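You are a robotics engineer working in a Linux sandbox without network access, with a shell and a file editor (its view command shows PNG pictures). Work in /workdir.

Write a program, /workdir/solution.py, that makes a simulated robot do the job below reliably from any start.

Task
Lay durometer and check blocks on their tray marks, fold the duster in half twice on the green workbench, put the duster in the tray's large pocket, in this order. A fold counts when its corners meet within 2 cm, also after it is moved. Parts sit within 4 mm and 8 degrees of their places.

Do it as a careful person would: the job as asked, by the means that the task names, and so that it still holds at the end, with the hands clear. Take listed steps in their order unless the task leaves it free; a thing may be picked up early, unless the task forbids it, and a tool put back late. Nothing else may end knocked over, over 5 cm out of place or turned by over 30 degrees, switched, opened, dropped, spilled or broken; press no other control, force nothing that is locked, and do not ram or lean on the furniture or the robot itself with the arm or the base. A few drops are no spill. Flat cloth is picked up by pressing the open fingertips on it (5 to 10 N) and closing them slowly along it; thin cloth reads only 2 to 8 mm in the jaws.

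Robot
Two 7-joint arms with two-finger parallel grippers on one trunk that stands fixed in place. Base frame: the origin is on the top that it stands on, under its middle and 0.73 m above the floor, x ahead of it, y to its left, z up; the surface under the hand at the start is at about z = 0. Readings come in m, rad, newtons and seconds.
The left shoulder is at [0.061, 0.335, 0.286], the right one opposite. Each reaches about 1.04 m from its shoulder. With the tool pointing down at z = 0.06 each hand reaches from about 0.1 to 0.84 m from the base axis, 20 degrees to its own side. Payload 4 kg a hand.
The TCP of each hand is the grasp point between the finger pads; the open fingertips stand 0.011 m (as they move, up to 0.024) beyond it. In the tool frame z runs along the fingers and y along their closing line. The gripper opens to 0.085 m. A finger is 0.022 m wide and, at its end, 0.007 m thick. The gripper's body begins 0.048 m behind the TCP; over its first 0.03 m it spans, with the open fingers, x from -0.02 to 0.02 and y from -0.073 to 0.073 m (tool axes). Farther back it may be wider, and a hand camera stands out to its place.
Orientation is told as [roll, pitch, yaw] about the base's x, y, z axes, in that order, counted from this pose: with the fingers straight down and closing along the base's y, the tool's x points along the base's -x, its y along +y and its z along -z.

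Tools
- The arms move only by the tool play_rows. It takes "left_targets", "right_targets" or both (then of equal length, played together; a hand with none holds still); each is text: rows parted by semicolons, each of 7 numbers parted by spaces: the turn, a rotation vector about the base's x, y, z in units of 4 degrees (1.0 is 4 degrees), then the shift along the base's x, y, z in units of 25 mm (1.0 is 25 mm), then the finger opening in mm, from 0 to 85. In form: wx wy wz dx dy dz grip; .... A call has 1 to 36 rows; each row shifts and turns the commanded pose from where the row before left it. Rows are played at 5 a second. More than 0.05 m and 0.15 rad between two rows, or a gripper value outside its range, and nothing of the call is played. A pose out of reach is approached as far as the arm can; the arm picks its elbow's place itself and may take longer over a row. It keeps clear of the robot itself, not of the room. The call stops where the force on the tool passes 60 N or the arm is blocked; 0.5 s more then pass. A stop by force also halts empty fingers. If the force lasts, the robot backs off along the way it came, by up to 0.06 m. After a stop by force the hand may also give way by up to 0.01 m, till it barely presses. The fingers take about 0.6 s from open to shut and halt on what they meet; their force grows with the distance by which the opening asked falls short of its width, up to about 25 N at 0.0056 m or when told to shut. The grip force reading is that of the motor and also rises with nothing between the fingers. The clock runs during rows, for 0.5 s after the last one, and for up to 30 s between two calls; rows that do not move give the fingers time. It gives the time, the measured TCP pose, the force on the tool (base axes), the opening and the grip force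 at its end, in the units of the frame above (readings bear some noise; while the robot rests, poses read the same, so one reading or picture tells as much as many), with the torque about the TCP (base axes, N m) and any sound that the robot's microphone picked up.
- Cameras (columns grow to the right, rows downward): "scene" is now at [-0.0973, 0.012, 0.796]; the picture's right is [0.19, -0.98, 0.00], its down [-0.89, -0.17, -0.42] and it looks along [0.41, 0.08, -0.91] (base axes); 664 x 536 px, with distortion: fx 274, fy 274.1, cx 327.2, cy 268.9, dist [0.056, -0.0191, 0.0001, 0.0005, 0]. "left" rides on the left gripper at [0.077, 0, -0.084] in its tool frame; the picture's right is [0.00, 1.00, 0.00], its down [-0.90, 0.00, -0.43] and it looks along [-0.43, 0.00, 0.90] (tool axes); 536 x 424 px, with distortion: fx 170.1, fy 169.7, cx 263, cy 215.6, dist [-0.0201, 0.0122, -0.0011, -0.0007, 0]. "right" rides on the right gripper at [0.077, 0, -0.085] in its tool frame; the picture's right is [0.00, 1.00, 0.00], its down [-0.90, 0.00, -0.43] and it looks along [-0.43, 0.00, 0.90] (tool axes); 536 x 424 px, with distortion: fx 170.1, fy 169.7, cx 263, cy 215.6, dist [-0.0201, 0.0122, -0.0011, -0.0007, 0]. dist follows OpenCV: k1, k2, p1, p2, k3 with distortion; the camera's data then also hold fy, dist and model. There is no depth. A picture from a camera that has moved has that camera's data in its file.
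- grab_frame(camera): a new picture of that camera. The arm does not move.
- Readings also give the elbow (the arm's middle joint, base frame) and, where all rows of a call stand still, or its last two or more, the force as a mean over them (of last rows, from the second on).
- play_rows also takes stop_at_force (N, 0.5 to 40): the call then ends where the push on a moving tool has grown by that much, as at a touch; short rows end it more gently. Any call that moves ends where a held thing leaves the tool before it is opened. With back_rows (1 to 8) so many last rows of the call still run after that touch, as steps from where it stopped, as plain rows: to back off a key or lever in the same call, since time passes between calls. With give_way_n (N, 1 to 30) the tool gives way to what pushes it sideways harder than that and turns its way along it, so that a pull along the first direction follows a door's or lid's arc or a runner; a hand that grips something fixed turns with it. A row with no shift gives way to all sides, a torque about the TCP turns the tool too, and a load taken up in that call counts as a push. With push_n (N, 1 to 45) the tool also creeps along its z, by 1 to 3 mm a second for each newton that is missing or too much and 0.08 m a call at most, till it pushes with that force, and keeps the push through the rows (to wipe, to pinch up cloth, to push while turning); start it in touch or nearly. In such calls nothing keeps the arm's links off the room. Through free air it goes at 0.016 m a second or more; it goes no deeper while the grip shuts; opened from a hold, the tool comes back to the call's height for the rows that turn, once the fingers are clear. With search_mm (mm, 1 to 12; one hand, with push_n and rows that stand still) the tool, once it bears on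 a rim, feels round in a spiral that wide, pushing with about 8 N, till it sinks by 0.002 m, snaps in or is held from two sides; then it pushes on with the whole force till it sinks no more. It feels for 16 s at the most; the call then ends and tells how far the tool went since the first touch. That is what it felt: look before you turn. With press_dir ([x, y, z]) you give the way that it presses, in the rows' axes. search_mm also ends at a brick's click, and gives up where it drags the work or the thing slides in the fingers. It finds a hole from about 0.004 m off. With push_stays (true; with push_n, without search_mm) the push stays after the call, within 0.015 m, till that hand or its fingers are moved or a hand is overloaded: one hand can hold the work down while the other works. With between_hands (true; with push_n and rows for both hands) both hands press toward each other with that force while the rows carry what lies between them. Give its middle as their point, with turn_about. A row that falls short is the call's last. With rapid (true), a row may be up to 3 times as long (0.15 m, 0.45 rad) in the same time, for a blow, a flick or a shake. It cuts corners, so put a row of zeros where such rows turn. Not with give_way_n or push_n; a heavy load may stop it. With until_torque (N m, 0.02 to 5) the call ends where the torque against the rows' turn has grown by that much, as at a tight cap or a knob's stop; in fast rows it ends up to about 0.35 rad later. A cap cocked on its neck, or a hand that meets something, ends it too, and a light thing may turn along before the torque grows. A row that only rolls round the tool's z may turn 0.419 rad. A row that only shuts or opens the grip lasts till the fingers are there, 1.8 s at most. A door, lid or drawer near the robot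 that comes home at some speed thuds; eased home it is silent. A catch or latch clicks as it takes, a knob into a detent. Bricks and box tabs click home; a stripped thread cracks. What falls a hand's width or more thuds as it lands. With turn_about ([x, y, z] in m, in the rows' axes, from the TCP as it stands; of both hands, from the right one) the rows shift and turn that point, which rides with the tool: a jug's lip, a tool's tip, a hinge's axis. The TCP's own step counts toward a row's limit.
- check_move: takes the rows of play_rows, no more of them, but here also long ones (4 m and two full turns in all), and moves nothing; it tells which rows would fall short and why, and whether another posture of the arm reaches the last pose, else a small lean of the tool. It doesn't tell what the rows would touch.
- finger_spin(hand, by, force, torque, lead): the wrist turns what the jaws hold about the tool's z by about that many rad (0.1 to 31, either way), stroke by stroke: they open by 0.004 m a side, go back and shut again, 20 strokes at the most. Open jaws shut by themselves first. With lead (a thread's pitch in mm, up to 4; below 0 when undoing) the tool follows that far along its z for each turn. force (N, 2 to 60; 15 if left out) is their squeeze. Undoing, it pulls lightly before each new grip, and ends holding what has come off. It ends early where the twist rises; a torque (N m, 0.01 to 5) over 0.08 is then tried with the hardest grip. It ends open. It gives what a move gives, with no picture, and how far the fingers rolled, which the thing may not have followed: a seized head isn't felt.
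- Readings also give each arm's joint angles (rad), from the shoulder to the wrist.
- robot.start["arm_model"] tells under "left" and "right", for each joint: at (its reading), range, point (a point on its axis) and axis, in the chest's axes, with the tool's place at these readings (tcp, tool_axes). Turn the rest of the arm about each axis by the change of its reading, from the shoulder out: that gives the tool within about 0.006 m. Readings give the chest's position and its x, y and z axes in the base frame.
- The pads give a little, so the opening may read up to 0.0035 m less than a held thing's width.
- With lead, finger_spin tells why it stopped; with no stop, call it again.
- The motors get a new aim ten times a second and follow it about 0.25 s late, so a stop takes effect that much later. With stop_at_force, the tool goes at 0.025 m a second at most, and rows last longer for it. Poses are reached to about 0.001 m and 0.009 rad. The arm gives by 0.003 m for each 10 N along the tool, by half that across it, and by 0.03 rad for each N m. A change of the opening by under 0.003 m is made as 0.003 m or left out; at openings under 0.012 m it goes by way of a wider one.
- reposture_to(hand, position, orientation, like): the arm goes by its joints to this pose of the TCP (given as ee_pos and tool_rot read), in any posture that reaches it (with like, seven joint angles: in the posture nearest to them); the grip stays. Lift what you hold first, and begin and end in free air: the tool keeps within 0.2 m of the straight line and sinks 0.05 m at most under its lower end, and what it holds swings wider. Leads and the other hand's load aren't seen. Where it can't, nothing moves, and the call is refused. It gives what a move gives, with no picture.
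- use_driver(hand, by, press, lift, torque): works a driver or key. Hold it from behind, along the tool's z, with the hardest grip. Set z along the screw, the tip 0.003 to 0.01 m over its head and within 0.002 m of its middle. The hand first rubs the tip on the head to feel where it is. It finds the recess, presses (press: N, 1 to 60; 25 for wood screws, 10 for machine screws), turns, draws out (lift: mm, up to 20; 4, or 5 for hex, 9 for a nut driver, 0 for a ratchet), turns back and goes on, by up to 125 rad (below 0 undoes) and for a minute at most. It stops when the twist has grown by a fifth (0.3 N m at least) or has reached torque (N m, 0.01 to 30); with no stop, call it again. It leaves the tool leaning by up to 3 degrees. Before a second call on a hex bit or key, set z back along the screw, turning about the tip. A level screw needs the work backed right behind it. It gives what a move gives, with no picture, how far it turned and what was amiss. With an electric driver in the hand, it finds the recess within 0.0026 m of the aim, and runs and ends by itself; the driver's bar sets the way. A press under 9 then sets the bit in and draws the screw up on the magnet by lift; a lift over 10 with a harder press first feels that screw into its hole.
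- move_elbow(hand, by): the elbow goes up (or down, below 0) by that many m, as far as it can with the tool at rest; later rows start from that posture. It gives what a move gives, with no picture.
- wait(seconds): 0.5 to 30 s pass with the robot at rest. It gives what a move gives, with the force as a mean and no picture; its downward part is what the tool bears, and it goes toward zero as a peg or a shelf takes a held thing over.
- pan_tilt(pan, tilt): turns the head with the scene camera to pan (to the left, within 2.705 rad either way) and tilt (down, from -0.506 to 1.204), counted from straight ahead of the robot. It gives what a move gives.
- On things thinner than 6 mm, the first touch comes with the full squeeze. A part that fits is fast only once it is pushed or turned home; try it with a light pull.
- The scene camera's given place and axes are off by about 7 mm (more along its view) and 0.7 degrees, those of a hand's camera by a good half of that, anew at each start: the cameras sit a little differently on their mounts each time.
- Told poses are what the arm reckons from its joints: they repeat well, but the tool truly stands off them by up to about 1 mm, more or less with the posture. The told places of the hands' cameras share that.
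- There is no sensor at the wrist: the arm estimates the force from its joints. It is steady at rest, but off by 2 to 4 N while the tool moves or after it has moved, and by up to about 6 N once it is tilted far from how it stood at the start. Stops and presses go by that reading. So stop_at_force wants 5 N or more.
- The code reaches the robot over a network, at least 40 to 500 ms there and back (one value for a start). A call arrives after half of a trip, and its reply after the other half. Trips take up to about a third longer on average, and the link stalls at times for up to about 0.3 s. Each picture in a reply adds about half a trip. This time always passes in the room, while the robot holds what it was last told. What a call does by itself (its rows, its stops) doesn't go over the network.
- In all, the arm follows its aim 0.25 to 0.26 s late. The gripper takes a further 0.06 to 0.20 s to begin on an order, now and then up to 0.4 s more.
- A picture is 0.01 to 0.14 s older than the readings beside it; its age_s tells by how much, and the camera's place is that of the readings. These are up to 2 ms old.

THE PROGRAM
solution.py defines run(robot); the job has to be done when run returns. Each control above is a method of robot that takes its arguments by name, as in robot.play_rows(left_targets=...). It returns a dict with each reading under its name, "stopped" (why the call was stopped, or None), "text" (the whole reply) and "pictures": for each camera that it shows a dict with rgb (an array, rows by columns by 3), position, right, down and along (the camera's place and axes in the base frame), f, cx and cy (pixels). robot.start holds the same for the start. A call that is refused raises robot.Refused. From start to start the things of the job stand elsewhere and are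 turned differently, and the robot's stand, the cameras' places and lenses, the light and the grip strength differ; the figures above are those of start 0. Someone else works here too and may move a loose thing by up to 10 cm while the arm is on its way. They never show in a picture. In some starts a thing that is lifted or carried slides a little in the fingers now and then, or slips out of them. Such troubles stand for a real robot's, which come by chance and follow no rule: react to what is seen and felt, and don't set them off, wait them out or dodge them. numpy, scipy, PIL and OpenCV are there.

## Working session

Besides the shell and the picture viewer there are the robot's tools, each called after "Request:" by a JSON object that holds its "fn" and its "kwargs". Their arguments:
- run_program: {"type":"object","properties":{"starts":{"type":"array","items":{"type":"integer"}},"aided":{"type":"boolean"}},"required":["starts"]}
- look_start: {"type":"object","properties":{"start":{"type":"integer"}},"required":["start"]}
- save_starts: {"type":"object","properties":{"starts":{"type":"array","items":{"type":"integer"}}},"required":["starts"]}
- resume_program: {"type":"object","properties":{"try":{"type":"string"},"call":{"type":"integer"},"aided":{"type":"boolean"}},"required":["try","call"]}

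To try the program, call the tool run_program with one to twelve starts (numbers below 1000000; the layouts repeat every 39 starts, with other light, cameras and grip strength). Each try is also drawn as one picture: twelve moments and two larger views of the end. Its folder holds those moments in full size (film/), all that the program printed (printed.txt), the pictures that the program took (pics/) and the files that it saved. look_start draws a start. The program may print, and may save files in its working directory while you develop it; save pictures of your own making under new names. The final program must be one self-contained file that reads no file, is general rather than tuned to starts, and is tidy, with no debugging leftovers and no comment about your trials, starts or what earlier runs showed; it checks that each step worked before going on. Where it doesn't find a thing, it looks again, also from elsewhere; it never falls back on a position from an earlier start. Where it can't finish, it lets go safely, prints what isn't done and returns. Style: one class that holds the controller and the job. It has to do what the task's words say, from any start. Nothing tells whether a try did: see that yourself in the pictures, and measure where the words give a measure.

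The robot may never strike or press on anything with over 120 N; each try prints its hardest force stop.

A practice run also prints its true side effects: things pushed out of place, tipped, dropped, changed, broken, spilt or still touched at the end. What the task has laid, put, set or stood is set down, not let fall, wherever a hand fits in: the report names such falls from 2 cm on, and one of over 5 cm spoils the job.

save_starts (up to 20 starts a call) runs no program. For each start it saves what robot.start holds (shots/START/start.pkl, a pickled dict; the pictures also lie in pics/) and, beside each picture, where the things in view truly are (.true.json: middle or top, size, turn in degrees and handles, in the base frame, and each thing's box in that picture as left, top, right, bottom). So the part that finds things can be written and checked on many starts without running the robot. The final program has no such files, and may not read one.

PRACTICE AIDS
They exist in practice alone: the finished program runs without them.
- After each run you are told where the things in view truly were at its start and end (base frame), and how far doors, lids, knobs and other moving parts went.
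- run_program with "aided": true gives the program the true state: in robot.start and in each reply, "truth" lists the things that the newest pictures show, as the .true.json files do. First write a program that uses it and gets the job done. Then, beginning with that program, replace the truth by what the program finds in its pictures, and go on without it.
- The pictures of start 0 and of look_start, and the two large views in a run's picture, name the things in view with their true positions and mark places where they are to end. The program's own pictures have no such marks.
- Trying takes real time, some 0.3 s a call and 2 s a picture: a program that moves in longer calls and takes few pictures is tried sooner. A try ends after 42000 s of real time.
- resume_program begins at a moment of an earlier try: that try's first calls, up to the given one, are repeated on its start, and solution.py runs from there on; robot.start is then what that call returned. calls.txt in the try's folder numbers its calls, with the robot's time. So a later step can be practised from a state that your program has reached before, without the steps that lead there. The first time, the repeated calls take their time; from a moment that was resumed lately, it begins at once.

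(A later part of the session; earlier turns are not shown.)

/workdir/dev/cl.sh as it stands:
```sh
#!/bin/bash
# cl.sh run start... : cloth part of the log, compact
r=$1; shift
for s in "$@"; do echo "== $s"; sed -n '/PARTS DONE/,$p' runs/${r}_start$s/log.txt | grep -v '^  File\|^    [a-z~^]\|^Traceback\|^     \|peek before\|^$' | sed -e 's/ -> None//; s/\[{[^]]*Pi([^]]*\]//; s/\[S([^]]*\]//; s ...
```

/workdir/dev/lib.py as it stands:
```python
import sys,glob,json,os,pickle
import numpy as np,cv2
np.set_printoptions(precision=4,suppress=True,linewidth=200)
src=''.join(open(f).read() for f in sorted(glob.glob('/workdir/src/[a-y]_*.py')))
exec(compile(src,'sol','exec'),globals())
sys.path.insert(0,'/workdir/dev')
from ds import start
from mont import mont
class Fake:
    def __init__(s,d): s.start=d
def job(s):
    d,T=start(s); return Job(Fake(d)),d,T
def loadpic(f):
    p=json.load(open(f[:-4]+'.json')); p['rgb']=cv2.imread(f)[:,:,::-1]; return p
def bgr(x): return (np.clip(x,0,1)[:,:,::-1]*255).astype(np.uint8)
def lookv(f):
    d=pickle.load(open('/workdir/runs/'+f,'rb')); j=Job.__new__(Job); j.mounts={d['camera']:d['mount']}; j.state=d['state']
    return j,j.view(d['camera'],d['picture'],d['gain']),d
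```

```bash
cd /workdir; dev/cl.sh 042 6 8 10 12 | grep -v ' gather\| spread \| corner '
```

```text
== 6
PARTS DONE
198 whole area 0.31 view37 (403 -204 6) (301 -119 1) (253 -69 8) (282 -255 3) open 0.31 top 0.06
reposture right [0.459, -0.183, -0.199, 2.072, -0.04, 1.25, -0.641] [-0.093, -0.222, -0.618, 2.063, -0.136, 1.265, -0.471] 2.200000000000017
204 sheet [[0.283, -0.185]] -> S((277 -199) (203 195) a-22 b(25 21 33 39) area 0.30) view38 (403 -204 6) (301 -119 1) (253 -69 8) (282 -255 3) open 0.31 top 0.06 gaps 21(-48 50 7) max 69
204 adjacent_corners  
222 trail  
222 whole area 0.27 view39 (432 -177 1) (318 -287 1) (326 -427 78) (331 -322 3) open 0.25 top 0.088
240 tauten [0.4500] SETBACK it is not in the fingers
240 drape [] SETBACK it is not in the fingers
252 put_down [] 
256 whole area 0.16 view43 (424 -100 1) (353 -170 1) (285 -84 3) (294 -199 1) open 0.17 top 0.068
260 sheet [[0.361, -0.144]] -> S((350 -164) (117 151) a-4 b(14 5 22 24) area 0.16) view44 (424 -100 1) (353 -170 1) (285 -84 3) (294 -199 1) open 0.17 top 0.068 gaps 31(-59 -29 0) max 65
260 adjacent_corners  
278 trail  
278 whole area 0.32 view45 (338 -162 1) (348 -207 1) (344 -419 1) (390 -385 1) open 0.32 top 0.067
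294 tauten [0.4500] -> 0.2698 l(418 -25 362) w2.5 r(420 -301 364) w2.1
306 drape [] -> {l:[0.24, 0.008] r:[0.33, -0.242]} 
318 take_apex [{l:[0.24, 0.008] r:[0.33, -0.242]}] 
324 tauten [0.3000] -> 0.2230 l(420 -17 365) w2.5 r(420 -247 362) w2.1
332 tauten [0.3000] -> 0.2653 l(419 4 362) w2.5 r(420 -268 364) w2.1
346 lay_flat [{r:False l:True}] -> [0.371, -0.132] 
reposture right [-0.349, 0.192, -1.159, 1.827, 0.183, 1.241, -0.862] [-0.021, 0.108, -0.735, 1.834, 0.075, 1.229, -0.737] 1.8999999999999773
354 sheet [[0.371, -0.132]] -> S((358 -121) (244 260) a18 b(101 4 6 6) area 0.51) view50 (221 35 1) (256 -247 5) (522 -195 1) (383 -43 1) open 0.51 top 0.031 gaps  max 0
354 adjacent_corners  -> [{l:C(240 -277 in54 a91 b10) r:C(520 -195 in160 a87 b2)} True] 
380 tauten [0.3000] -> 0.2183 l(421 -18 362) w2.1 r(416 -243 363) w1.5
392 lay_flat [{l:True r:True}] -> [0.371, -0.132] 
reposture right [-0.302, 0.18, -1.101, 1.826, 0.168, 1.243, -0.857] [-0.051, 0.117, -0.778, 1.831, 0.086, 1.234, -0.763] 1.6999999999999886
399 sheet [[0.371, -0.132]] -> S((305 -92) (275 212) a39 b(47 71 13 5) area 0.44) view54 (345 30 10) (248 15 6) (209 -241 34) (476 -83 1) open 0.44 top 0.046 gaps  max 0
399 adjacent_corners  
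417 trail  
417 whole area 0.33 view55 (341 -442 75) (394 -235 1) (406 -139 4) (277 -352 1) open 0.34 top 0.075
435 tauten [0.4500] -> 0.3040 l(418 -7 361) w1.5 r(421 -318 365) w2.9
448 drape [] -> {l:[0.24, 0.008] r:[0.33, -0.278]} 
460 take_apex [{l:[0.24, 0.008] r:[0.33, -0.278]}] 
466 tauten [0.3000] -> 0.2401 l(420 -9 364) w1.5 r(420 -256 363) w2.1
<run_path>.Enough
done 466.4 2620.1376814842224
== 8
PARTS DONE
215 whole area 0.26 view37 (373 22 11) (369 170 22) (337 142 10) (275 -35 1) open 0.27 top 0.061
220 sheet [[0.29, 0.075]] -> S((297 75) (213 147) a43 b(30 18 14 18) area 0.28) view38 (373 22 11) (369 170 22) (337 142 10) (275 -35 1) open 0.27 top 0.061 gaps 21(-32 -28 -12) max 44
220 adjacent_corners  
240 trail  
240 whole area 0.21 view39 (350 -294 1) (380 -188 1) (451 -315 1) (320 -412 3) open 0.22 top 0.077
259 tauten [0.4500] -> 0.2521 l(420 19 363) w4.8 r(420 -240 365) w2.2
273 drape [] -> {l:[0.194, 0.06] r:[0.318, -0.155]} 
287 take_apex [{l:[0.194, 0.06] r:[0.318, -0.155]}] 
293 tauten [0.3000] -> 0.2324 l(419 89 364) w3.7 r(417 -150 363) w1.5
300 tauten [0.3000] -> 0.2469 l(420 97 364) w3.3 r(420 -156 365) w1.5
315 lay_flat [{r:False l:True}] -> [0.314, -0.03] 
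321 sheet [[0.314, -0.03]] -> S((289 -17) (277 294) a-2 b(86 3 5 53) area 0.61) view44 (248 19 2) (145 129 1) (160 -154 27) (464 -84 2) open 0.6 top 0.032 gaps  max 0
321 adjacent_corners  -> [{l:C(151 -158 in44 a88 b8) r:C(465 -84 in164 a89 b1)} True] 
343 tauten [0.3000] -> 0.2858 l(419 116 363) w1.5 r(421 -176 363) w1.9
355 lay_flat [{l:True r:True}] -> [0.314, -0.03] 
359 sheet [[0.314, -0.03]] -> S((322 0) (280 326) a8 b(4 23 0 1) area 0.87) view47 (482 -140 7) (427 186 3) (198 130 1) (158 -179 1) open 0.86 top 0.018 gaps  max 0
359 adjacent_corners  -> [{l:C(431 184 in-124 a95 b1) r:C(484 -140 in143 a90 b3)} False] 
377 tauten [0.3000] -> 0.2713 l(420 108 363) w1.9 r(420 -169 361) w1.5
386 lay_flat [{l:False r:False}] -> [0.314, -0.03] 
393 sheet [[0.314, -0.03]] -> S((317 -40) (293 328) a-6 b(3 7 19 8) area 0.88) view51 (189 -163 2) (200 100 3) (478 107 1) (430 -210 20) open 0.86 top 0.029 gaps  max 0
393 adjacent_corners  -> [{l:C(478 106 in-141 a88 b5) r:C(436 -219 in125 a89 b7)} False] 
412 trail  
412 whole area 0.38 view52 (396 -126 14) (297 -313 1) (338 -377 6) (440 -156 5) open 0.36 top 0.063
430 tauten [0.4500] -> 0.3027 l(419 44 363) w2.2 r(420 -265 364) w1.9
441 drape [] -> {l:[0.194, 0.06] r:[0.33, -0.206]} 
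458 take_apex [{l:[0.194, 0.06] r:[0.33, -0.206]}] 
465 tauten [0.3000] -> 0.2535 l(419 99 364) w2.2 r(419 -161 364) w2.2
471 tauten [0.3000] -> 0.2324 l(421 90 365) w2.2 r(421 -149 364) w2.2
483 lay_flat [{r:False l:False}] -> [0.314, -0.03] 
<run_path>.Enough
done 483.0 2632.9623885154724
== 10
PARTS DONE
194 whole area 0.28 view35 (407 22 1) (296 108 1) (245 137 7) (340 -46 1) open 0.27 top 0.069
199 sheet [[0.31, 0.045]] -> S((297 27) (182 180) a-7 b(23 17 15 37) area 0.26) view36 (407 22 1) (296 108 1) (245 137 7) (340 -46 1) open 0.27 top 0.069 gaps 21(-51 29 6) max 58
199 adjacent_corners  
218 trail  
218 whole area 0.34 view37 (427 -146 1) (291 -180 5) (336 -312 28) (304 -320 1) open 0.33 top 0.075
235 tauten [0.4500] -> 0.2778 l(418 32 364) w1.6 r(421 -253 364) w2.0
246 drape [] -> {l:[0.197, 0.06] r:[0.33, -0.179]} 
258 take_apex [{l:[0.197, 0.06] r:[0.33, -0.179]}] 
266 tauten [0.3000] -> 0.2729 l(420 110 365) w1.6 r(419 -170 364) w2.0
272 tauten [0.3000] -> 0.2663 l(420 106 364) w1.6 r(420 -167 363) w2.0
282 lay_flat [{r:False l:False}] -> [0.317, -0.03] 
288 sheet [[0.317, -0.03]] -> S((307 -46) (328 286) a3 b(24 11 28 1) area 0.88) view42 (131 86 12) (184 -163 22) (483 -182 1) (424 147 5) open 0.87 top 0.026 gaps  max 0
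288 adjacent_corners  -> [{l:C(422 147 in-116 a90 b2) r:C(125 101 in-46 a72 b6)} True] 
314 tauten [0.3000] -> 0.2856 l(420 116 363) w2.0 r(418 -176 362) w1.6
325 lay_flat [{l:True r:True}] -> [0.317, -0.03] 
329 sheet [[0.317, -0.03]] -> S((297 -44) (278 279) a1 b(70 12 6 122) area 0.55) view45 (186 -191 12) (276 -177 28) (461 9 1) (143 110 1) open 0.54 top 0.028 gaps  max 0
329 adjacent_corners  
348 trail  
348 whole area 0.20 view46 (282 -165 2) (381 -345 0) (336 -318 16) (328 -188 47) open 0.2 top 0.065
365 tauten [0.4500] -> 0.2683 l(420 28 363) w2.0 r(420 -247 364) w1.6
377 drape [] -> {l:[0.197, 0.06] r:[0.329, -0.169]} 
389 take_apex [{l:[0.197, 0.06] r:[0.329, -0.169]}] 
396 tauten [0.3000] -> 0.2372 l(420 91 365) w2.0 r(418 -152 364) w2.0
403 tauten [0.3000] -> 0.2428 l(420 94 364) w2.0 r(420 -155 363) w2.0
417 lay_flat [{r:False l:True}] -> [0.317, -0.03] 
422 sheet [[0.317, -0.03]] -> S((314 -38) (271 314) a10 b(11 4 39 9) area 0.76) view51 (174 81 5) (409 139 1) (468 -188 1) (197 -130 2) open 0.76 top 0.022 gaps  max 0
422 adjacent_corners  -> [{l:C(414 127 in-126 a95 b11) r:C(466 -186 in136 a89 b2)} False] 
439 tauten [0.3000] -> 0.2692 l(419 108 364) w2.0 r(419 -167 364) w1.6
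447 lay_flat [{l:False r:False}] -> [0.317, -0.03] 
452 sheet [[0.317, -0.03]] -> S((312 -31) (326 327) a-1 b(5 32 7 20) area 0.96) view55 (482 123 1) (190 93 8) (156 -195 6) (463 -184 1) open 0.93 top 0.014 gaps  max 0
<run_path>.Enough
done 462.8 2487.4887487888336
== 12
PARTS DONE
252 whole area 0.24 view37 (385 63 1) (286 169 1) (327 143 39) (276 1 1) open 0.26 top 0.071
258 sheet [[0.28, 0.079]] -> S((282 66) (163 208) a-19 b(28 30 15 42) area 0.25) view38 (385 63 1) (286 169 1) (327 143 39) (276 1 1) open 0.26 top 0.071 gaps 21(41 -26 38) max 61
258 adjacent_corners  
279 trail  
279 whole area 0.27 view39 (355 -246 2) (381 -222 1) (463 -322 46) (319 -385 1) open 0.21 top 0.098
291 drape [] SETBACK it is not in the fingers
  SHORT t 294.3 None []
  SHORT t 299.1 None []
306 put_down [] 
310 whole area 0.23 view43 (357 -99 1) (424 -53 1) (348 26 1) (302 -117 1) open 0.25 top 0.049
315 sheet [[0.372, -0.065]] -> S((361 -67) (137 220) a24 b(10 34 15 7) area 0.25) view44 (357 -99 1) (424 -53 1) (348 26 1) (302 -117 1) open 0.25 top 0.049 gaps 30(-55 -18 0) max 57
315 adjacent_corners  
335 trail  
335 whole area 0.25 view45 (321 -365 5) (342 -145 1) (301 -148 5) (369 -348 0) open 0.25 top 0.072
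358 tauten [0.4500] -> 0.2550 l(419 20 363) w1.4 r(420 -241 364) w2.2
370 drape [] -> {l:[0.24, 0.06] r:[0.33, -0.174]} 
384 take_apex [{l:[0.24, 0.06] r:[0.33, -0.174]}] 
394 tauten [0.3000] -> 0.2918 l(420 120 364) w1.4 r(419 -178 364) w2.2
400 tauten [0.3000] -> 0.2942 l(420 120 364) w1.4 r(420 -180 363) w2.2
417 lay_flat [{r:False l:True}] -> [0.362, -0.03] 
reposture left [-1.084, 0.492, -1.129, 1.826, 0.49, 1.141, 0.937] [-0.396, 0.267, -0.124, 1.847, 0.035, 1.035, 1.41] 3.6999999999999886
429 sheet [[0.362, -0.03]] -> S((251 -15) (94 331) a5 b(10 34 1 17) area 0.26) view51 (281 -117 1) (262 163 1) (191 98 1) (241 -173 13) open 0.28 top 0.042 gaps 30(-40 -56 12) max 69
429 adjacent_corners  
450 trail  
450 whole area 0.19 view52 (333 -416 1) (320 -248 1) (331 -307 1) (384 -362 15) open 0.18 top 0.074
  SHORT t 461.6 None ['left hand out of reach, approached as far as the arm can: row 9 (row 9: the arm would meet the other arm; short by 0.007 m and 0.0 rad)']
467 tauten [0.4500] -> 0.1147 l(414 -50 362) w2.2 r(424 -170 365) w4.0
  SHORT t 474.8 None []
481 drape [] -> {l:[0.24, 0.06] r:[0.295, -0.036]} 
  SHORT t 491.0 None ['right hand out of reach, approached as far as the arm can: row 2 (row 2: the arm would meet the other arm; short by 0.011 m and 0.105 rad)']
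491 take_apex [{l:[0.24, 0.06] r:[0.295, -0.036]}] SETBACK the fingers did not get onto it
506 put_down [] 
510 whole area 0.20 view58 (340 -111 2) (317 -13 19) (371 27 2) (401 -120 34) open 0.21 top 0.065
reposture right [-1.244, -0.7, -1.403, 1.709, -0.688, 1.571, -0.106] [0.096, 0.347, -1.134, 1.712, 0.328, 1.295, -1.299] 4.599999999999909
520 sheet [[0.332, -0.033]] -> S((324 -33) (143 199) a2 b(14 35 28 6) area 0.20) view59 (340 -111 2) (317 -13 19) (371 27 2) (401 -120 34) open 0.21 top 0.065 gaps 21(54 40 -17) 30(61 -9 32) max 69
520 adjacent_corners  
<run_path>.Enough
done 519.8 2728.3853437900543
```

```bash
cd /workdir; dev/cl.sh 042 13 14 21 | grep -v ' spread '
```

```text
== 13
PARTS DONE
214 whole area 0.24 view37 (355 -272 21) (279 -180 1) (308 -208 48) (229 -349 1) open 0.24 top 0.062
reposture right [0.363, -0.349, 0.035, 2.182, 0.01, 1.307, -0.332] [0.281, -0.347, -0.014, 2.18, -0.007, 1.307, -0.293] 1.200000000000017
219 sheet [[0.271, -0.28]] -> S((258 -274) (140 190) a-29 b(15 18 4 12) area 0.23) view38 (355 -272 21) (279 -180 1) (308 -208 48) (229 -349 1) open 0.24 top 0.062 gaps 21(29 -28 47) max 61
219 adjacent_corners  
228 gather  l(420 439 220) w39.6 r(293 -218 27) w4.1
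238 trail  
238 whole area 0.18 view39 (388 -371 16) (305 -490 1) (363 -475 80) (376 -345 10) open 0.17 top 0.086
243 corner  -> C(445 -351 in-126 a59 b33) view40 (388 -371 16) (305 -490 1) (363 -475 80) (376 -345 10) open 0.17 top 0.086
  SHORT t 248.1 None []
248 gather  l(414 -384 36) w2.4 r(360 -483 73) w3.2
  SHORT t 251.4 None []
253 tauten [0.4500] -> 0.1163 l(422 -146 363) w2.4 r(417 -271 366) w3.2
  SHORT t 258.4 None []
  SHORT t 260.6 stopped in row 5 (right hand): the arm was blocked (hand on the other arm); the commanded pose is now the measured one []
261 drape [] SETBACK the fingers did not get onto it
266 put_down [] 
271 whole area 0.20 view42 (313 -122 20) (277 -273 1) (307 -275 50) (292 -63 26) open 0.2 top 0.057
reposture right [-0.105, -0.103, -0.532, 2.0, -0.058, 1.234, -0.405] [-0.105, -0.105, -0.529, 2.0, -0.058, 1.234, -0.403] 1.1999999999999886
275 sheet [[0.339, -0.207]] -> S((335 -195) (83 266) a11 b(47 9 26 0) area 0.20) view43 (313 -122 20) (277 -273 1) (307 -275 50) (292 -63 26) open 0.2 top 0.057 gaps 21(30 -2 49) 30(-21 59 6) max 62
275 adjacent_corners  
283 gather  l(418 436 219) w50.0 r(332 -276 28) w5.2
292 trail  
292 whole area 0.28 view44 (287 -272 5) (313 -532 12) (355 -497 80) (365 -222 1) open 0.27 top 0.086
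297 corner  -> C(368 -223 in-89 a19 b96) view45 (287 -272 5) (313 -532 13) (356 -496 80) (365 -222 1) open 0.27 top 0.087
302 gather  l(369 -272 27) w2.4 r(360 -481 74) w2.4
308 tauten [0.4500] -> 0.2470 l(418 -84 364) w2.4 r(420 -338 364) w2.4
321 drape [] -> {l:[0.2, -0.041] r:[0.321, -0.252]} 
328 corner  -> C(477 -108 in-156 a92 b1) view47 (478 -106 6) (300 -270 1) (324 -266 20) (194 -31 8) open 0.46 top 0.035
333 gather  l(201 -40 43) w2.4 r(431 -127 25) w1.5
333 take_apex [{l:[0.2, -0.041] r:[0.321, -0.252]}] 
340 tauten [0.3000] -> 0.2617 l(419 -48 365) w2.4 r(418 -316 362) w1.5
345 tauten [0.3000] -> 0.2409 l(419 -57 364) w2.4 r(420 -305 364) w1.5
357 lay_flat [{r:False l:False}] -> [0.32, -0.181] 
reposture right [-1.164, -0.59, -1.065, 1.991, -0.511, 1.475, 0.237] [-0.04, -0.112, -0.583, 1.998, -0.063, 1.236, -0.52] 3.6999999999999886
367 sheet [[0.32, -0.181]] -> S((310 -179) (325 323) a0 b(4 33 16 5) area 0.95) view49 (164 -329 17) (470 -348 1) (469 -18 4) (197 -62 21) open 0.93 top 0.021 gaps  max 0
376 comb [C(147 -18 in-45 a90 b33)] 
389 comb [C(147 -341 in45 a90 b16)] 
reposture right [-0.115, -0.143, -0.661, 2.014, -0.089, 1.239, -0.515] [-0.115, -0.143, -0.661, 2.016, -0.089, 1.239, -0.515] 1.1000000000000227
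395 sheet [[0.31, -0.179]] -> S((279 -181) (325 327) a-1 b(6 3 5 3) area 0.98) view50 (121 -335 16) (439 -353 1) (443 -23 3) (119 -18 1) open 0.96 top 0.016 gaps  max 0
395 spread_out [] -> S((279 -181) (325 327) a-1 b(6 3 5 3) area 0.98) 
399 corner  -> C(443 -25 in-134 a88 b6) view51 (121 -335 16) (439 -353 1) (443 -23 3) (119 -18 1) open 0.96 top 0.016
399 corner  -> C(438 -351 in132 a95 b2) view52 (121 -335 16) (439 -353 1) (443 -23 3) (119 -18 1) open 0.96 top 0.016
405 gather  l(409 -61 26) w1.5 r(405 -314 25) w2.0
413 corner  -> C(448 -29 in-138 a95 b3) view53 (433 -348 1) (274 -312 105) (274 -39 105) (447 -31 6) open 0.59 top 0.125
413 corner  -> C(430 -347 in135 a91 b5) view54 (433 -348 1) (274 -312 105) (274 -39 105) (447 -31 6) open 0.59 top 0.125
421 fold_once  -> [0.357, -0.183] 
425 sheet [[0.357, -0.183] 0.2000] -> S((373 -171) (164 333) a-5 b(1 4 3 2) area 0.50) view55 (444 -344 1) (436 -333 5) (453 -39 3) (473 -15 5) open 0.51 top 0.019 gaps 10(-8 11 4) 32(20 24 2) max 31
428 corner  -> C(473 -16 in-141 a88 b3) view56 (444 -344 1) (436 -333 5) (453 -39 3) (473 -15 5) open 0.51 top 0.019
428 corner  -> C(443 -343 in132 a87 b3) view57 (444 -344 1) (436 -333 5) (453 -39 3) (473 -15 5) open 0.51 top 0.019
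440 gather  l(315 -166 21) w59.6 r(434 -176 26) w10.4
444 gather  l(316 -167 28) w7.6 r(435 -176 26) w10.4
444 asymmetry [left S((373 -171) (164 333) a-5 b(1 4 3 2) area 0.50)] -> 0.0034 view58 (447 -318 1) (435 -303 4) (448 -47 3) (461 -32 6) open 0.43 top 0.023 gaps 10(-12 15 3) 32(13 15 3) max 20
444 asymmetry [right S((373 -171) (164 333) a-5 b(1 4 3 2) area 0.50)] -> 0.0050 view59 (447 -318 1) (435 -303 4) (448 -47 3) (461 -32 6) open 0.43 top 0.023 gaps 10(-12 15 3) 32(13 15 3) max 20
  SHORT t 451.8 stopped in row 3 (right hand): the held thing left the tool; the commanded pose is now the measured one []
459 gather  l(315 -167 21) w59.6 r(435 -176 26) w10.8
462 gather  l(315 -168 26) w11.2 r(435 -176 26) w10.8
462 asymmetry [left S((373 -171) (164 333) a-5 b(1 4 3 2) area 0.50)] -> 0.0136 view60 (439 -319 1) (428 -304 4) (448 -41 2) (459 -32 6) open 0.44 top 0.018 gaps 10(-11 15 3) 32(11 9 4) max 18
462 asymmetry [right S((373 -171) (164 333) a-5 b(1 4 3 2) area 0.50)] -> 0.0058 view61 (439 -319 1) (428 -304 4) (448 -41 2) (459 -32 6) open 0.44 top 0.018 gaps 10(-11 15 3) 32(11 9 4) max 18
  SHORT t 469.7 stopped in row 3 (right hand): the held thing left the tool; the commanded pose is now the measured one []
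477 gather  l(315 -167 21) w59.2 r(436 -175 26) w10.4
482 gather  l(315 -167 26) w10.8 r(436 -175 26) w10.4
482 asymmetry [left S((373 -171) (164 333) a-5 b(1 4 3 2) area 0.50)] -> 0.0089 view62 (435 -323 1) (427 -306 4) (454 -43 2) (463 -37 6) open 0.44 top 0.019 gaps 10(-8 17 3) 32(9 6 4) max 19
482 asymmetry [right S((373 -171) (164 333) a-5 b(1 4 3 2) area 0.50)] -> -0.0035 view63 (435 -323 1) (427 -306 4) (454 -43 2) (463 -37 6) open 0.44 top 0.019 gaps 10(-8 17 3) 32(9 6 4) max 19
<run_path>.Enough
done 483.8 2605.2901051044464
== 14
PARTS DONE
248 whole area 0.29 view40 (463 -39 8) (362 70 2) (310 82 6) (411 -123 1) open 0.29 top 0.063
253 sheet [[0.364, -0.031]] -> S((355 -28) (197 176) a-8 b(27 24 40 27) area 0.28) view41 (463 -39 8) (362 70 2) (310 82 6) (411 -123 1) open 0.29 top 0.063 gaps 21(-52 12 4) max 53
253 adjacent_corners  
264 gather  l(420 440 220) w39.6 r(295 -42 26) w2.4
274 trail  
274 whole area 0.27 view42 (455 -141 1) (377 -219 1) (425 -299 19) (302 -333 4) open 0.28 top 0.072
278 corner  -> C(454 -144 in-128 a51 b20) view43 (455 -141 1) (377 -219 1) (425 -299 19) (302 -333 4) open 0.28 top 0.072
285 gather  l(425 -183 25) w1.6 r(361 -400 74) w2.4
292 tauten [0.4500] -> 0.2878 l(419 37 363) w1.6 r(419 -257 364) w2.4
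306 drape [] -> {l:[0.24, 0.06] r:[0.33, -0.209]} 
314 corner  -> C(463 -23 in-150 a94 b1) view45 (242 64 16) (464 -24 1) (413 -119 2) (317 -141 1) open 0.4 top 0.035
320 gather  l(240 62 43) w1.6 r(420 -48 25) w2.0
320 take_apex [{l:[0.24, 0.06] r:[0.33, -0.209]}] 
327 tauten [0.3000] -> 0.2449 l(419 92 365) w1.6 r(418 -160 363) w2.0
333 tauten [0.3000] -> 0.2500 l(420 94 364) w1.6 r(420 -162 364) w2.0
349 lay_flat [{r:False l:True}] -> [0.365, -0.034] 
355 sheet [[0.365, -0.034]] -> S((367 -22) (289 293) a6 b(64 14 2 5) area 0.70) view47 (227 121 1) (259 -165 2) (533 -150 1) (418 163 1) open 0.7 top 0.026 gaps  max 0
355 adjacent_corners  -> [{l:C(235 -178 in48 a87 b5) r:C(531 -146 in146 a86 b4)} True] 
360 corner  -> C(232 -179 in47 a86 b5) view48 (227 121 1) (259 -165 2) (533 -150 1) (418 163 1) open 0.7 top 0.026
360 corner  -> C(532 -148 in146 a87 b2) view49 (227 121 1) (259 -165 2) (533 -150 1) (418 163 1) open 0.7 top 0.026
367 gather  l(268 -143 26) w2.0 r(492 -120 25) w1.2
371 lay_flat [{l:True r:True}] SETBACK it is not in the fingers
385 put_down [] 
389 whole area 0.16 view52 (371 -57 1) (309 -44 21) (297 -43 5) (368 49 9) open 0.17 top 0.058
395 sheet [[0.386, -0.03]] -> S((377 -25) (115 175) a-26 b(32 27 3 11) area 0.16) view53 (371 -57 1) (309 -44 21) (297 -43 5) (368 49 9) open 0.17 top 0.058 gaps 10(-62 13 20) 20(-74 14 4) 21(-12 1 -16) max 75
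395 adjacent_corners  
405 gather  l(420 440 219) w50.0 r(398 -34 28) w2.0
416 trail  
416 whole area 0.23 view54 (375 -321 2) (275 -358 7) (319 -390 1) (357 -282 1) open 0.23 top 0.076
421 corner  -> C(290 -265 in-33 a75 b9) view55 (375 -321 2) (275 -358 7) (319 -389 1) (357 -282 1) open 0.23 top 0.076
  SHORT t 427.8 stopped in row 23 (left hand): the arm was blocked (hand on the other arm); the commanded pose is now the measured one []
428 drape [] SETBACK the fingers did not get onto it
442 put_down [] 
446 whole area 0.21 view58 (431 -43 2) (322 -10 1) (367 -132 1) (402 -2 3) open 0.24 top 0.061
451 sheet [[0.367, -0.042]] -> S((364 -28) (182 143) a-1 b(1 30 10 33) area 0.23) view59 (431 -43 2) (322 -10 1) (367 -132 1) (402 -2 3) open 0.24 top 0.061 gaps 30(-29 41 1) max 50
451 adjacent_corners  
461 gather  l(420 441 220) w50.0 r(394 16 28) w5.2
471 trail  
471 whole area 0.23 view60 (391 -331 25) (355 -325 1) (362 -203 1) (319 -350 3) open 0.23 top 0.073
477 corner  -> C(361 -205 in-73 a65 b14) view61 (391 -331 25) (355 -325 1) (362 -203 1) (319 -350 3) open 0.23 top 0.073
482 gather  l(376 -253 25) w0.0 r(360 -399 74) w2.8
482 drape [] SETBACK it is not in the fingers
497 put_down [] 
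502 whole area 0.24 view64 (353 37 1) (442 -175 1) (285 -125 2) (310 -100 6) open 0.26 top 0.053
507 sheet [[0.364, -0.091]] -> S((355 -86) (124 260) a34 b(8 47 15 9) area 0.25) view65 (353 37 1) (442 -175 1) (285 -125 2) (310 -100 6) open 0.26 top 0.053 gaps 32(25 25 4) max 35
507 adjacent_corners  
517 gather  l(419 437 224) w49.6 r(317 -39 27) w3.2
<run_path>.Enough
done 517.1 2728.763511657715
== 21
PARTS DONE
278 whole area 0.26 view40 (373 -144 21) (320 0 1) (318 -58 7) (229 -184 2) open 0.26 top 0.061
reposture right [1.021, 0.003, 0.073, 1.913, 0.0, 1.229, -0.949] [0.195, 0.035, -0.766, 1.894, 0.026, 1.225, -0.974] 3.6000000000000227
287 sheet [[0.29, -0.089]] -> S((279 -92) (195 169) a-7 b(11 42 21 43) area 0.26) view41 (373 -144 21) (320 0 1) (318 -58 7) (229 -184 2) open 0.26 top 0.061 gaps 21(-2 -58 6) max 58
287 adjacent_corners  
299 gather  l(420 440 220) w39.6 r(211 -114 25) w2.1
308 trail  
308 whole area 0.33 view42 (352 -237 1) (246 -139 5) (375 -201 11) (316 -450 1) open 0.33 top 0.074
314 corner  -> C(246 -141 in-61 a75 b11) view43 (352 -237 1) (246 -139 5) (375 -201 11) (316 -449 1) open 0.33 top 0.074
320 gather  l(270 -185 25) w2.1 r(360 -399 74) w2.1
329 tauten [0.4500] -> 0.3258 l(420 57 364) w2.1 r(420 -276 365) w2.1
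342 drape [] -> {l:[0.24, 0.06] r:[0.33, -0.249]} 
351 corner  -> C(495 -56 in-164 a91 b2) view45 (496 -55 1) (236 65 11) (407 -61 2) (313 -318 3) open 0.57 top 0.037
356 gather  l(240 62 43) w2.1 r(447 -70 25) w1.2
356 take_apex [{l:[0.24, 0.06] r:[0.33, -0.249]}] 
364 tauten [0.3000] SETBACK it is not in the fingers
364 lay_flat [{r:False}] SETBACK it is not in the fingers
379 put_down [] 
383 whole area 0.19 view48 (451 -32 1) (270 -40 7) (336 -83 4) (394 13 1) open 0.2 top 0.062
388 sheet [[0.373, -0.014]] -> S((372 -9) (167 152) a-31 b(40 45 10 4) area 0.19) view49 (451 -32 1) (270 -40 7) (336 -83 4) (394 13 1) open 0.2 top 0.062 gaps 21(66 -43 -3) 30(-57 45 0) max 78
388 adjacent_corners  
396 gather  l(419 440 220) w50.4 r(370 -57 28) w6.9
407 trail  
407 whole area 0.20 view50 (393 -319 34) (307 -399 3) (320 -215 1) (365 -241 1) open 0.2 top 0.076
412 corner  -> C(320 -218 in-55 a70 b10) view51 (393 -319 34) (307 -399 3) (320 -215 1) (365 -241 1) open 0.2 top 0.076
419 gather  l(348 -259 28) w2.1 r(360 -400 73) w3.9
426 tauten [0.4500] -> 0.1790 l(421 -17 363) w2.1 r(419 -202 365) w3.9
439 drape [] -> {l:[0.24, 0.06] r:[0.328, -0.092]} 
448 corner  -> C(368 141 in-112 a84 b3) view53 (322 -3 16) (346 -100 1) (369 142 3) (324 109 2) open 0.33 top 0.038
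  SHORT t 451.2 None []
  SHORT t 454.3 None []
454 gather  l(239 56 38) w2.1 r(348 102 56) w0.0
454 take_apex [{l:[0.24, 0.06] r:[0.328, -0.092]}] SETBACK it is not in the fingers
  SHORT t 457.2 None ['right hand out of reach, approached as far as the arm can: row 4 (row 4: the arm would meet the other arm; short by 0.013 m and 0.0 rad)']
  SHORT t 458.4 None ['right hand out of reach, approached as far as the arm can: row 1 (row 1: the arm would meet the other arm; short by 0.036 m and 0.0 rad)']
  SHORT t 459.4 None ['left hand out of reach, approached as far as the arm can: row 1 (row 1: the arm would meet the other arm; short by 0.021 m and 0.0 rad)']
  SHORT t 463.3 None ['left hand out of reach, approached as far as the arm can: row 5 (row 5: the arm would meet the other arm; short by 0.016 m and 0.0 rad)']
463 put_down [] 
  SHORT t 464.4 stopped in row 1 (left hand): the arm was blocked (hand on the other arm); the commanded pose is now the measured one ['left hand out of reach, approached as far as the arm can: row 1 (row 1: the arm would meet the
464 whole area 0.23 view56 (312 -5 12) (348 -100 1) (359 142 3) (316 108 2) open 0.34 top 0.036
  SHORT t 466.5 stopped in row 3 (left hand): the arm was blocked (hand on the other arm); the commanded pose is now the measured one []
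466 sheet [[0.325, -0.014]] -> S((338 -25) (174 279) a27 b(0 8 6 93) area 0.32) view57 (312 -5 12) (348 -100 1) (359 142 3) (316 108 2) open 0.34 top 0.036 gaps 32(-43 -34 -1) max 54
466 adjacent_corners  
  SHORT t 469.2 stopped in row 3 (left hand): the arm was blocked (hand on the other arm); the commanded pose is now the measured one []
477 gather  l(246 72 103) w50.4 r(328 -13 26) w2.1
  SHORT t 479.1 None ['right hand out of reach, approached as far as the arm can: row 7 (row 7: the arm would meet the other arm; short by 0.006 m and 0.0 rad)']
484 trail  
484 whole area 0.22 view58 (361 -398 66) (357 -254 1) (348 -157 3) (397 -320 50) open 0.22 top 0.084
488 corner  -> C(350 -160 in-93 a78 b15) view59 (361 -398 66) (357 -254 1) (348 -157 3) (397 -320 50) open 0.22 top 0.084
494 gather  l(347 -209 26) w0.0 r(360 -400 74) w2.1
494 drape [] SETBACK it is not in the fingers
reposture left [0.581, 0.443, 1.225, 1.887, -0.459, 1.138, -0.497] [-0.367, 0.262, -0.084, 1.854, 0.024, 1.028, -1.038] 4.400000000000034
514 put_down [] 
518 whole area 0.22 view62 (309 -40 48) (356 -121 1) (300 -16 2) (382 40 30) open 0.22 top 0.068
reposture right [-1.398, -0.452, -1.691, 1.721, -0.459, 1.382, -0.216] [0.082, 0.248, -0.871, 1.726, 0.201, 1.258, -1.004] 4.899999999999977
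529 sheet [[0.372, -0.073]] -> S((356 -88) (134 176) a26 b(3 38 22 5) area 0.20) view63 (309 -40 48) (356 -121 1) (300 -16 2) (382 40 30) open 0.22 top 0.068 gaps 20(-9 24 -46) max 52
529 adjacent_corners  
547 gather  l(420 439 220) w50.4 r(379 -47 27) w6.9
<run_path>.Enough
done 547.3 2706.9745512008667
```

```bash
cd /workdir/dev; cat lv.py; python3 lv.py 4 480 042_start6/look_039.pkl 042_start6/look_045.pkl 042_start6/look_048.pkl 042_start6/look_049.pkl 042_start6/look_050.pkl 042_start6/look_052.pkl 042_start6/look_053.pkl 042_start6/look_054.pkl 042_start8/look_044.pkl 042_start8/look_047.pkl 042_start8/look_051.pkl 042_start12/look_051.pkl; cd ..; dev/cl.sh 042 6 | grep 'tauten\|gather\|corner' ; grep tauten runs/042_start*/log.txt | grep -v "^.*File" | cut -c1-170 | head -70
```

```text
from lib import *
cols,w=int(sys.argv[1]),int(sys.argv[2]); ims=[];lab=[]
for f in sys.argv[3:]:
    j,v,d=lookv(f); im=d['picture']['rgb'][:,:,::-1].copy()
    for du in [t for t in d.get('truth',[]) if t['name']=='duster']:
        for k,q in enumerate(project(v,np.array(du['own_corners']))): cv2.circle(im,tuple(np.round(q).astype(int)),3,(255,0,0),1)
    ims.append(im[:380,90:610] if im.shape[1]>600 else im[:350]); lab.append(f.replace('start','').replace('look_','')[:-4])
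cv2.imwrite('/workdir/v/a.png',mont(ims,cols,w,lab))
204 adjacent_corners  
212 gather  l(420 439 220) w39.5 r(231 -140 26) w2.1
226 corner  -> C(431 -179 in-137 a87 b1) view40 (432 -177 1) (318 -287 1) (326 -427 77) (331 -321 3) open 0.25 top 0.088
231 gather  l(394 -212 25) w1.1 r(360 -431 74) w2.1
240 tauten [0.4500] SETBACK it is not in the fingers
260 adjacent_corners  
267 gather  l(420 440 220) w50.3 r(356 -208 29) w6.5
282 corner  -> C(338 -164 in-75 a101 b22) view46 (338 -162 1) (348 -207 1) (344 -419 1) (390 -385 1) open 0.32 top 0.067
287 gather  l(352 -212 27) w8.7 r(359 -431 75) w2.1
294 tauten [0.4500] -> 0.2698 l(418 -25 362) w2.5 r(420 -301 364) w2.1
313 corner  -> C(467 -13 in-138 a97 b3) view48 (249 18 7) (467 -12 1) (438 -338 1) (390 -171 3) open 0.59 top 0.037
318 gather  l(240 11 44) w2.5 r(430 -46 25) w2.1
324 tauten [0.3000] -> 0.2230 l(420 -17 365) w2.5 r(420 -247 362) w2.1
332 tauten [0.3000] -> 0.2653 l(419 4 362) w2.5 r(420 -268 364) w2.1
354 adjacent_corners  -> [{l:C(240 -277 in54 a91 b10) r:C(520 -195 in160 a87 b2)} True] 
365 corner  -> C(244 -279 in52 a84 b14) view51 (221 35 1) (256 -247 5) (522 -195 1) (383 -43 1) open 0.51 top 0.031
365 corner  -> C(521 -193 in160 a88 b2) view52 (221 35 1) (256 -247 5) (522 -195 1) (383 -43 1) open 0.51 top 0.031
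370 gather  l(275 -240 26) w2.1 r(476 -176 25) w1.5
380 tauten [0.3000] -> 0.2183 l(421 -18 362) w2.1 r(416 -243 363) w1.5
399 adjacent_corners  
408 gather  l(420 441 220) w44.1 r(363 -2 26) w2.9
422 corner  -> C(405 -142 in-107 a95 b1) view56 (341 -442 75) (394 -235 1) (406 -139 4) (277 -352 1) open 0.34 top 0.075
427 gather  l(392 -190 25) w1.5 r(360 -432 74) w2.9
435 tauten [0.4500] -> 0.3040 l(418 -7 361) w1.5 r(421 -318 365) w2.9
455 corner  -> C(471 -54 in-153 a91 b4) view58 (342 -342 1) (470 -53 6) (237 25 10) (338 -179 9) open 0.48 top 0.032
460 gather  l(241 10 44) w1.5 r(426 -76 25) w2.1
466 tauten [0.3000] -> 0.2401 l(420 -9 364) w1.5 r(420 -256 363) w2.1
runs/042_start10/log.txt:235 tauten [0.4500] -> 0.2778 l(418 32 364) w1.6 F[0, -3, -1] r(421 -253 364) w2.0 F[2, 3, 1]
runs/042_start10/log.txt:266 tauten [0.3000] -> 0.2729 l(420 110 365) w1.6 F[0, -3, -1] r(419 -170 364) w2.0 F[0, 4, -1]
runs/042_start10/log.txt:272 tauten [0.3000] -> 0.2663 l(420 106 364) w1.6 F[0, -4, -1] r(420 -167 363) w2.0 F[0, 5, 0]
runs/042_start10/log.txt:314 tauten [0.3000] -> 0.2856 l(420 116 363) w2.0 F[0, -4, -2] r(418 -176 362) w1.6 F[0, 4, 0]
runs/042_start10/log.txt:365 tauten [0.4500] -> 0.2683 l(420 28 363) w2.0 F[-1, -3, -1] r(420 -247 364) w1.6 F[0, 4, 0]
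runs/042_start10/log.txt:396 tauten [0.3000] -> 0.2372 l(420 91 365) w2.0 F[0, -2, -2] r(418 -152 364) w2.0 F[0, 3, 1]
runs/042_start10/log.txt:403 tauten [0.3000] -> 0.2428 l(420 94 364) w2.0 F[0, -3, -1] r(420 -155 363) w2.0 F[0, 3, 0]
runs/042_start10/log.txt:439 tauten [0.3000] -> 0.2692 l(419 108 364) w2.0 F[1, -4, -2] r(419 -167 364) w1.6 F[0, 3, 0]
runs/042_start12/log.txt:358 tauten [0.4500] -> 0.2550 l(419 20 363) w1.4 F[1, -3, 0] r(420 -241 364) w2.2 F[0, 4, 0]
runs/042_start12/log.txt:394 tauten [0.3000] -> 0.2918 l(420 120 364) w1.4 F[0, -5, 0] r(419 -178 364) w2.2 F[0, 4, -1]
runs/042_start12/log.txt:400 tauten [0.3000] -> 0.2942 l(420 120 364) w1.4 F[0, -2, 0] r(420 -180 363) w2.2 F[1, 1, -1]
runs/042_start12/log.txt:467 tauten [0.4500] -> 0.1147 l(414 -50 362) w2.2 F[0, 1, 1] r(424 -170 365) w4.0 F[-1, -1, 0]
runs/042_start13/log.txt:253 tauten [0.4500] -> 0.1163 l(422 -146 363) w2.4 F[1, 2, 1] r(417 -271 366) w3.2 F[-2, -2, 0]
runs/042_start13/log.txt:308 tauten [0.4500] -> 0.2470 l(418 -84 364) w2.4 F[-1, -2, -2] r(420 -338 364) w2.4 F[0, 3, 0]
runs/042_start13/log.txt:340 tauten [0.3000] -> 0.2617 l(419 -48 365) w2.4 F[0, -2, 0] r(418 -316 362) w1.5 F[0, 4, -1]
runs/042_start13/log.txt:345 tauten [0.3000] -> 0.2409 l(419 -57 364) w2.4 F[-1, -2, -1] r(420 -305 364) w1.5 F[0, 5, -1]
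runs/042_start14/log.txt:292 tauten [0.4500] -> 0.2878 l(419 37 363) w1.6 F[1, -2, 0] r(419 -257 364) w2.4 F[0, 4, 0]
runs/042_start14/log.txt:327 tauten [0.3000] -> 0.2449 l(419 92 365) w1.6 F[1, -4, 0] r(418 -160 363) w2.0 F[-1, 4, 1]
runs/042_start14/log.txt:333 tauten [0.3000] -> 0.2500 l(420 94 364) w1.6 F[2, -2, -1] r(420 -162 364) w2.0 F[0, 4, -1]
runs/042_start2/log.txt:225 tauten [0.4500] -> 0.2583 l(420 22 363) w1.6 F[0, -2, -2] r(420 -242 364) w1.9 F[1, 3, 0]
runs/042_start2/log.txt:258 tauten [0.3000] -> 0.2010 l(419 74 364) w1.6 F[1, -4, 0] r(418 -133 363) w1.9 F[2, 3, 0]
runs/042_start2/log.txt:265 tauten [0.3000] -> 0.2201 l(420 83 364) w1.6 F[2, -2, 0] r(420 -143 364) w1.9 F[1, 2, 0]
runs/042_start2/log.txt:343 tauten [0.3000] SETBACK it is not in the fingers
runs/042_start2/log.txt:403 tauten [0.4500] -> 0.1211 l(410 -46 356) w1.6 F[1, 0, 0] r(425 -171 372) w2.6 F[2, -1, 1]
runs/042_start2/log.txt:436 tauten [0.3000] -> 0.2431 l(421 94 364) w1.6 F[2, 0, -2] r(418 -155 362) w1.9 F[2, 0, 2]
runs/042_start2/log.txt:443 tauten [0.3000] -> 0.2837 l(419 115 365) w1.6 F[1, -3, -1] r(419 -174 364) w1.9 F[2, 5, 1]
runs/042_start21/log.txt:329 tauten [0.4500] -> 0.3258 l(420 57 364) w2.1 F[-1, -5, 1] r(420 -276 365) w2.1 F[-1, 4, -1]
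runs/042_start21/log.txt:364 tauten [0.3000] SETBACK it is not in the fingers
runs/042_start21/log.txt:426 tauten [0.4500] -> 0.1790 l(421 -17 363) w2.1 F[0, -4, 0] r(419 -202 365) w3.9 F[-2, 3, -2]
runs/042_start3/log.txt:336 tauten [0.4500] -> 0.2969 l(419 -62 364) w2.0 F[0, -7, 0] r(420 -366 364) w2.7 F[0, 5, 0]
runs/042_start3/log.txt:368 tauten [0.3000] -> 0.2421 l(419 -60 365) w2.0 F[0, -5, -1] r(420 -308 362) w1.5 F[1, 5, 0]
runs/042_start3/log.txt:374 tauten [0.3000] -> 0.2154 l(421 -71 363) w2.0 F[0, -4, -2] r(420 -293 364) w1.5 F[0, 4, 0]
runs/042_start3/log.txt:415 tauten [0.3000] -> 0.2631 l(420 -48 363) w2.0 F[-1, -5, -1] r(419 -318 363) w2.0 F[1, 4, -1]
runs/042_start3/log.txt:483 tauten [0.3000] -> 0.2743 l(419 -42 363) w2.0 F[1, -5, -2] r(419 -323 363) w1.5 F[0, 4, -1]
runs/042_start5/log.txt:219 tauten [0.4500] -> 0.2923 l(420 39 364) w2.1 F[0, -4, 1] r(421 -259 364) w2.1 F[0, 4, 1]
runs/042_start5/log.txt:248 tauten [0.3000] SETBACK it is not in the fingers
runs/042_start5/log.txt:310 tauten [0.4500] -> 0.2447 l(420 15 363) w2.1 F[0, -4, 1] r(420 -236 365) w2.9 F[-1, 3, 0]
runs/042_start5/log.txt:338 tauten [0.3000] -> 0.1843 l(419 65 365) w2.1 F[1, -5, 1] r(418 -126 364) w2.1 F[-1, 4, 0]
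runs/042_start5/log.txt:344 tauten [0.3000] -> 0.1786 l(420 62 363) w2.1 F[0, -2, 1] r(420 -122 362) w2.1 F[-2, 3, 0]
runs/042_start5/log.txt:377 tauten [0.3000] -> 0.2678 l(418 107 362) w2.1 F[0, -4, 0] r(418 -167 362) w1.5 F[-1, 5, 0]
runs/042_start5/log.txt:406 tauten [0.3000] -> 0.2639 l(419 105 363) w1.5 F[0, -4, 2] r(419 -165 362) w2.1 F[-2, 2, 0]
runs/042_start6/log.txt:240 tauten [0.4500] SETBACK it is not in the fingers
runs/042_start6/log.txt:294 tauten [0.4500] -> 0.2698 l(418 -25 362) w2.5 F[0, -5, -2] r(420 -301 364) w2.1 F[-1, 3, -1]
runs/042_start6/log.txt:324 tauten [0.3000] -> 0.2230 l(420 -17 365) w2.5 F[0, -3, -2] r(420 -247 362) w2.1 F[-1, 4, 0]
runs/042_start6/log.txt:332 tauten [0.3000] -> 0.2653 l(419 4 362) w2.5 F[1, -5, -1] r(420 -268 364) w2.1 F[-2, 4, 0]
runs/042_start6/log.txt:380 tauten [0.3000] -> 0.2183 l(421 -18 362) w2.1 F[1, -3, -1] r(416 -243 363) w1.5 F[-1, 5, 1]
runs/042_start6/log.txt:435 tauten [0.4500] -> 0.3040 l(418 -7 361) w1.5 F[0, -5, -1] r(421 -318 365) w2.9 F[0, 4, 0]
runs/042_start6/log.txt:466 tauten [0.3000] -> 0.2401 l(420 -9 364) w1.5 F[0, -3, -1] r(420 -256 363) w2.1 F[-2, 2, 1]
runs/042_start8/log.txt:259 tauten [0.4500] -> 0.2521 l(420 19 363) w4.8 F[-1, -2, -1] r(420 -240 365) w2.2 F[0, 5, 0]
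runs/042_start8/log.txt:293 tauten [0.3000] -> 0.2324 l(419 89 364) w3.7 F[1, -4, 0] r(417 -150 363) w1.5 F[0, 5, 2]
runs/042_start8/log.txt:300 tauten [0.3000] -> 0.2469 l(420 97 364) w3.3 F[-1, -2, 1] r(420 -156 365) w1.5 F[1, 4, 0]
runs/042_start8/log.txt:343 tauten [0.3000] -> 0.2858 l(419 116 363) w1.5 F[-2, -2, -1] r(421 -176 363) w1.9 F[0, 3, 1]
runs/042_start8/log.txt:377 tauten [0.3000] -> 0.2713 l(420 108 363) w1.9 F[-1, -3, 1] r(420 -169 361) w1.5 F[0, 5, 1]
runs/042_start8/log.txt:430 tauten [0.4500] -> 0.3027 l(419 44 363) w2.2 F[-2, -4, 0] r(420 -265 364) w1.9 F[2, 3, -1]
runs/042_start8/log.txt:465 tauten [0.3000] -> 0.2535 l(419 99 364) w2.2 F[0, -1, 0] r(419 -161 364) w2.2 F[2, 4, 0]
runs/042_start8/log.txt:471 tauten [0.3000] -> 0.2324 l(421 90 365) w2.2 F[-2, -5, 0] r(421 -149 364) w2.2 F[0, 5, 0]
```

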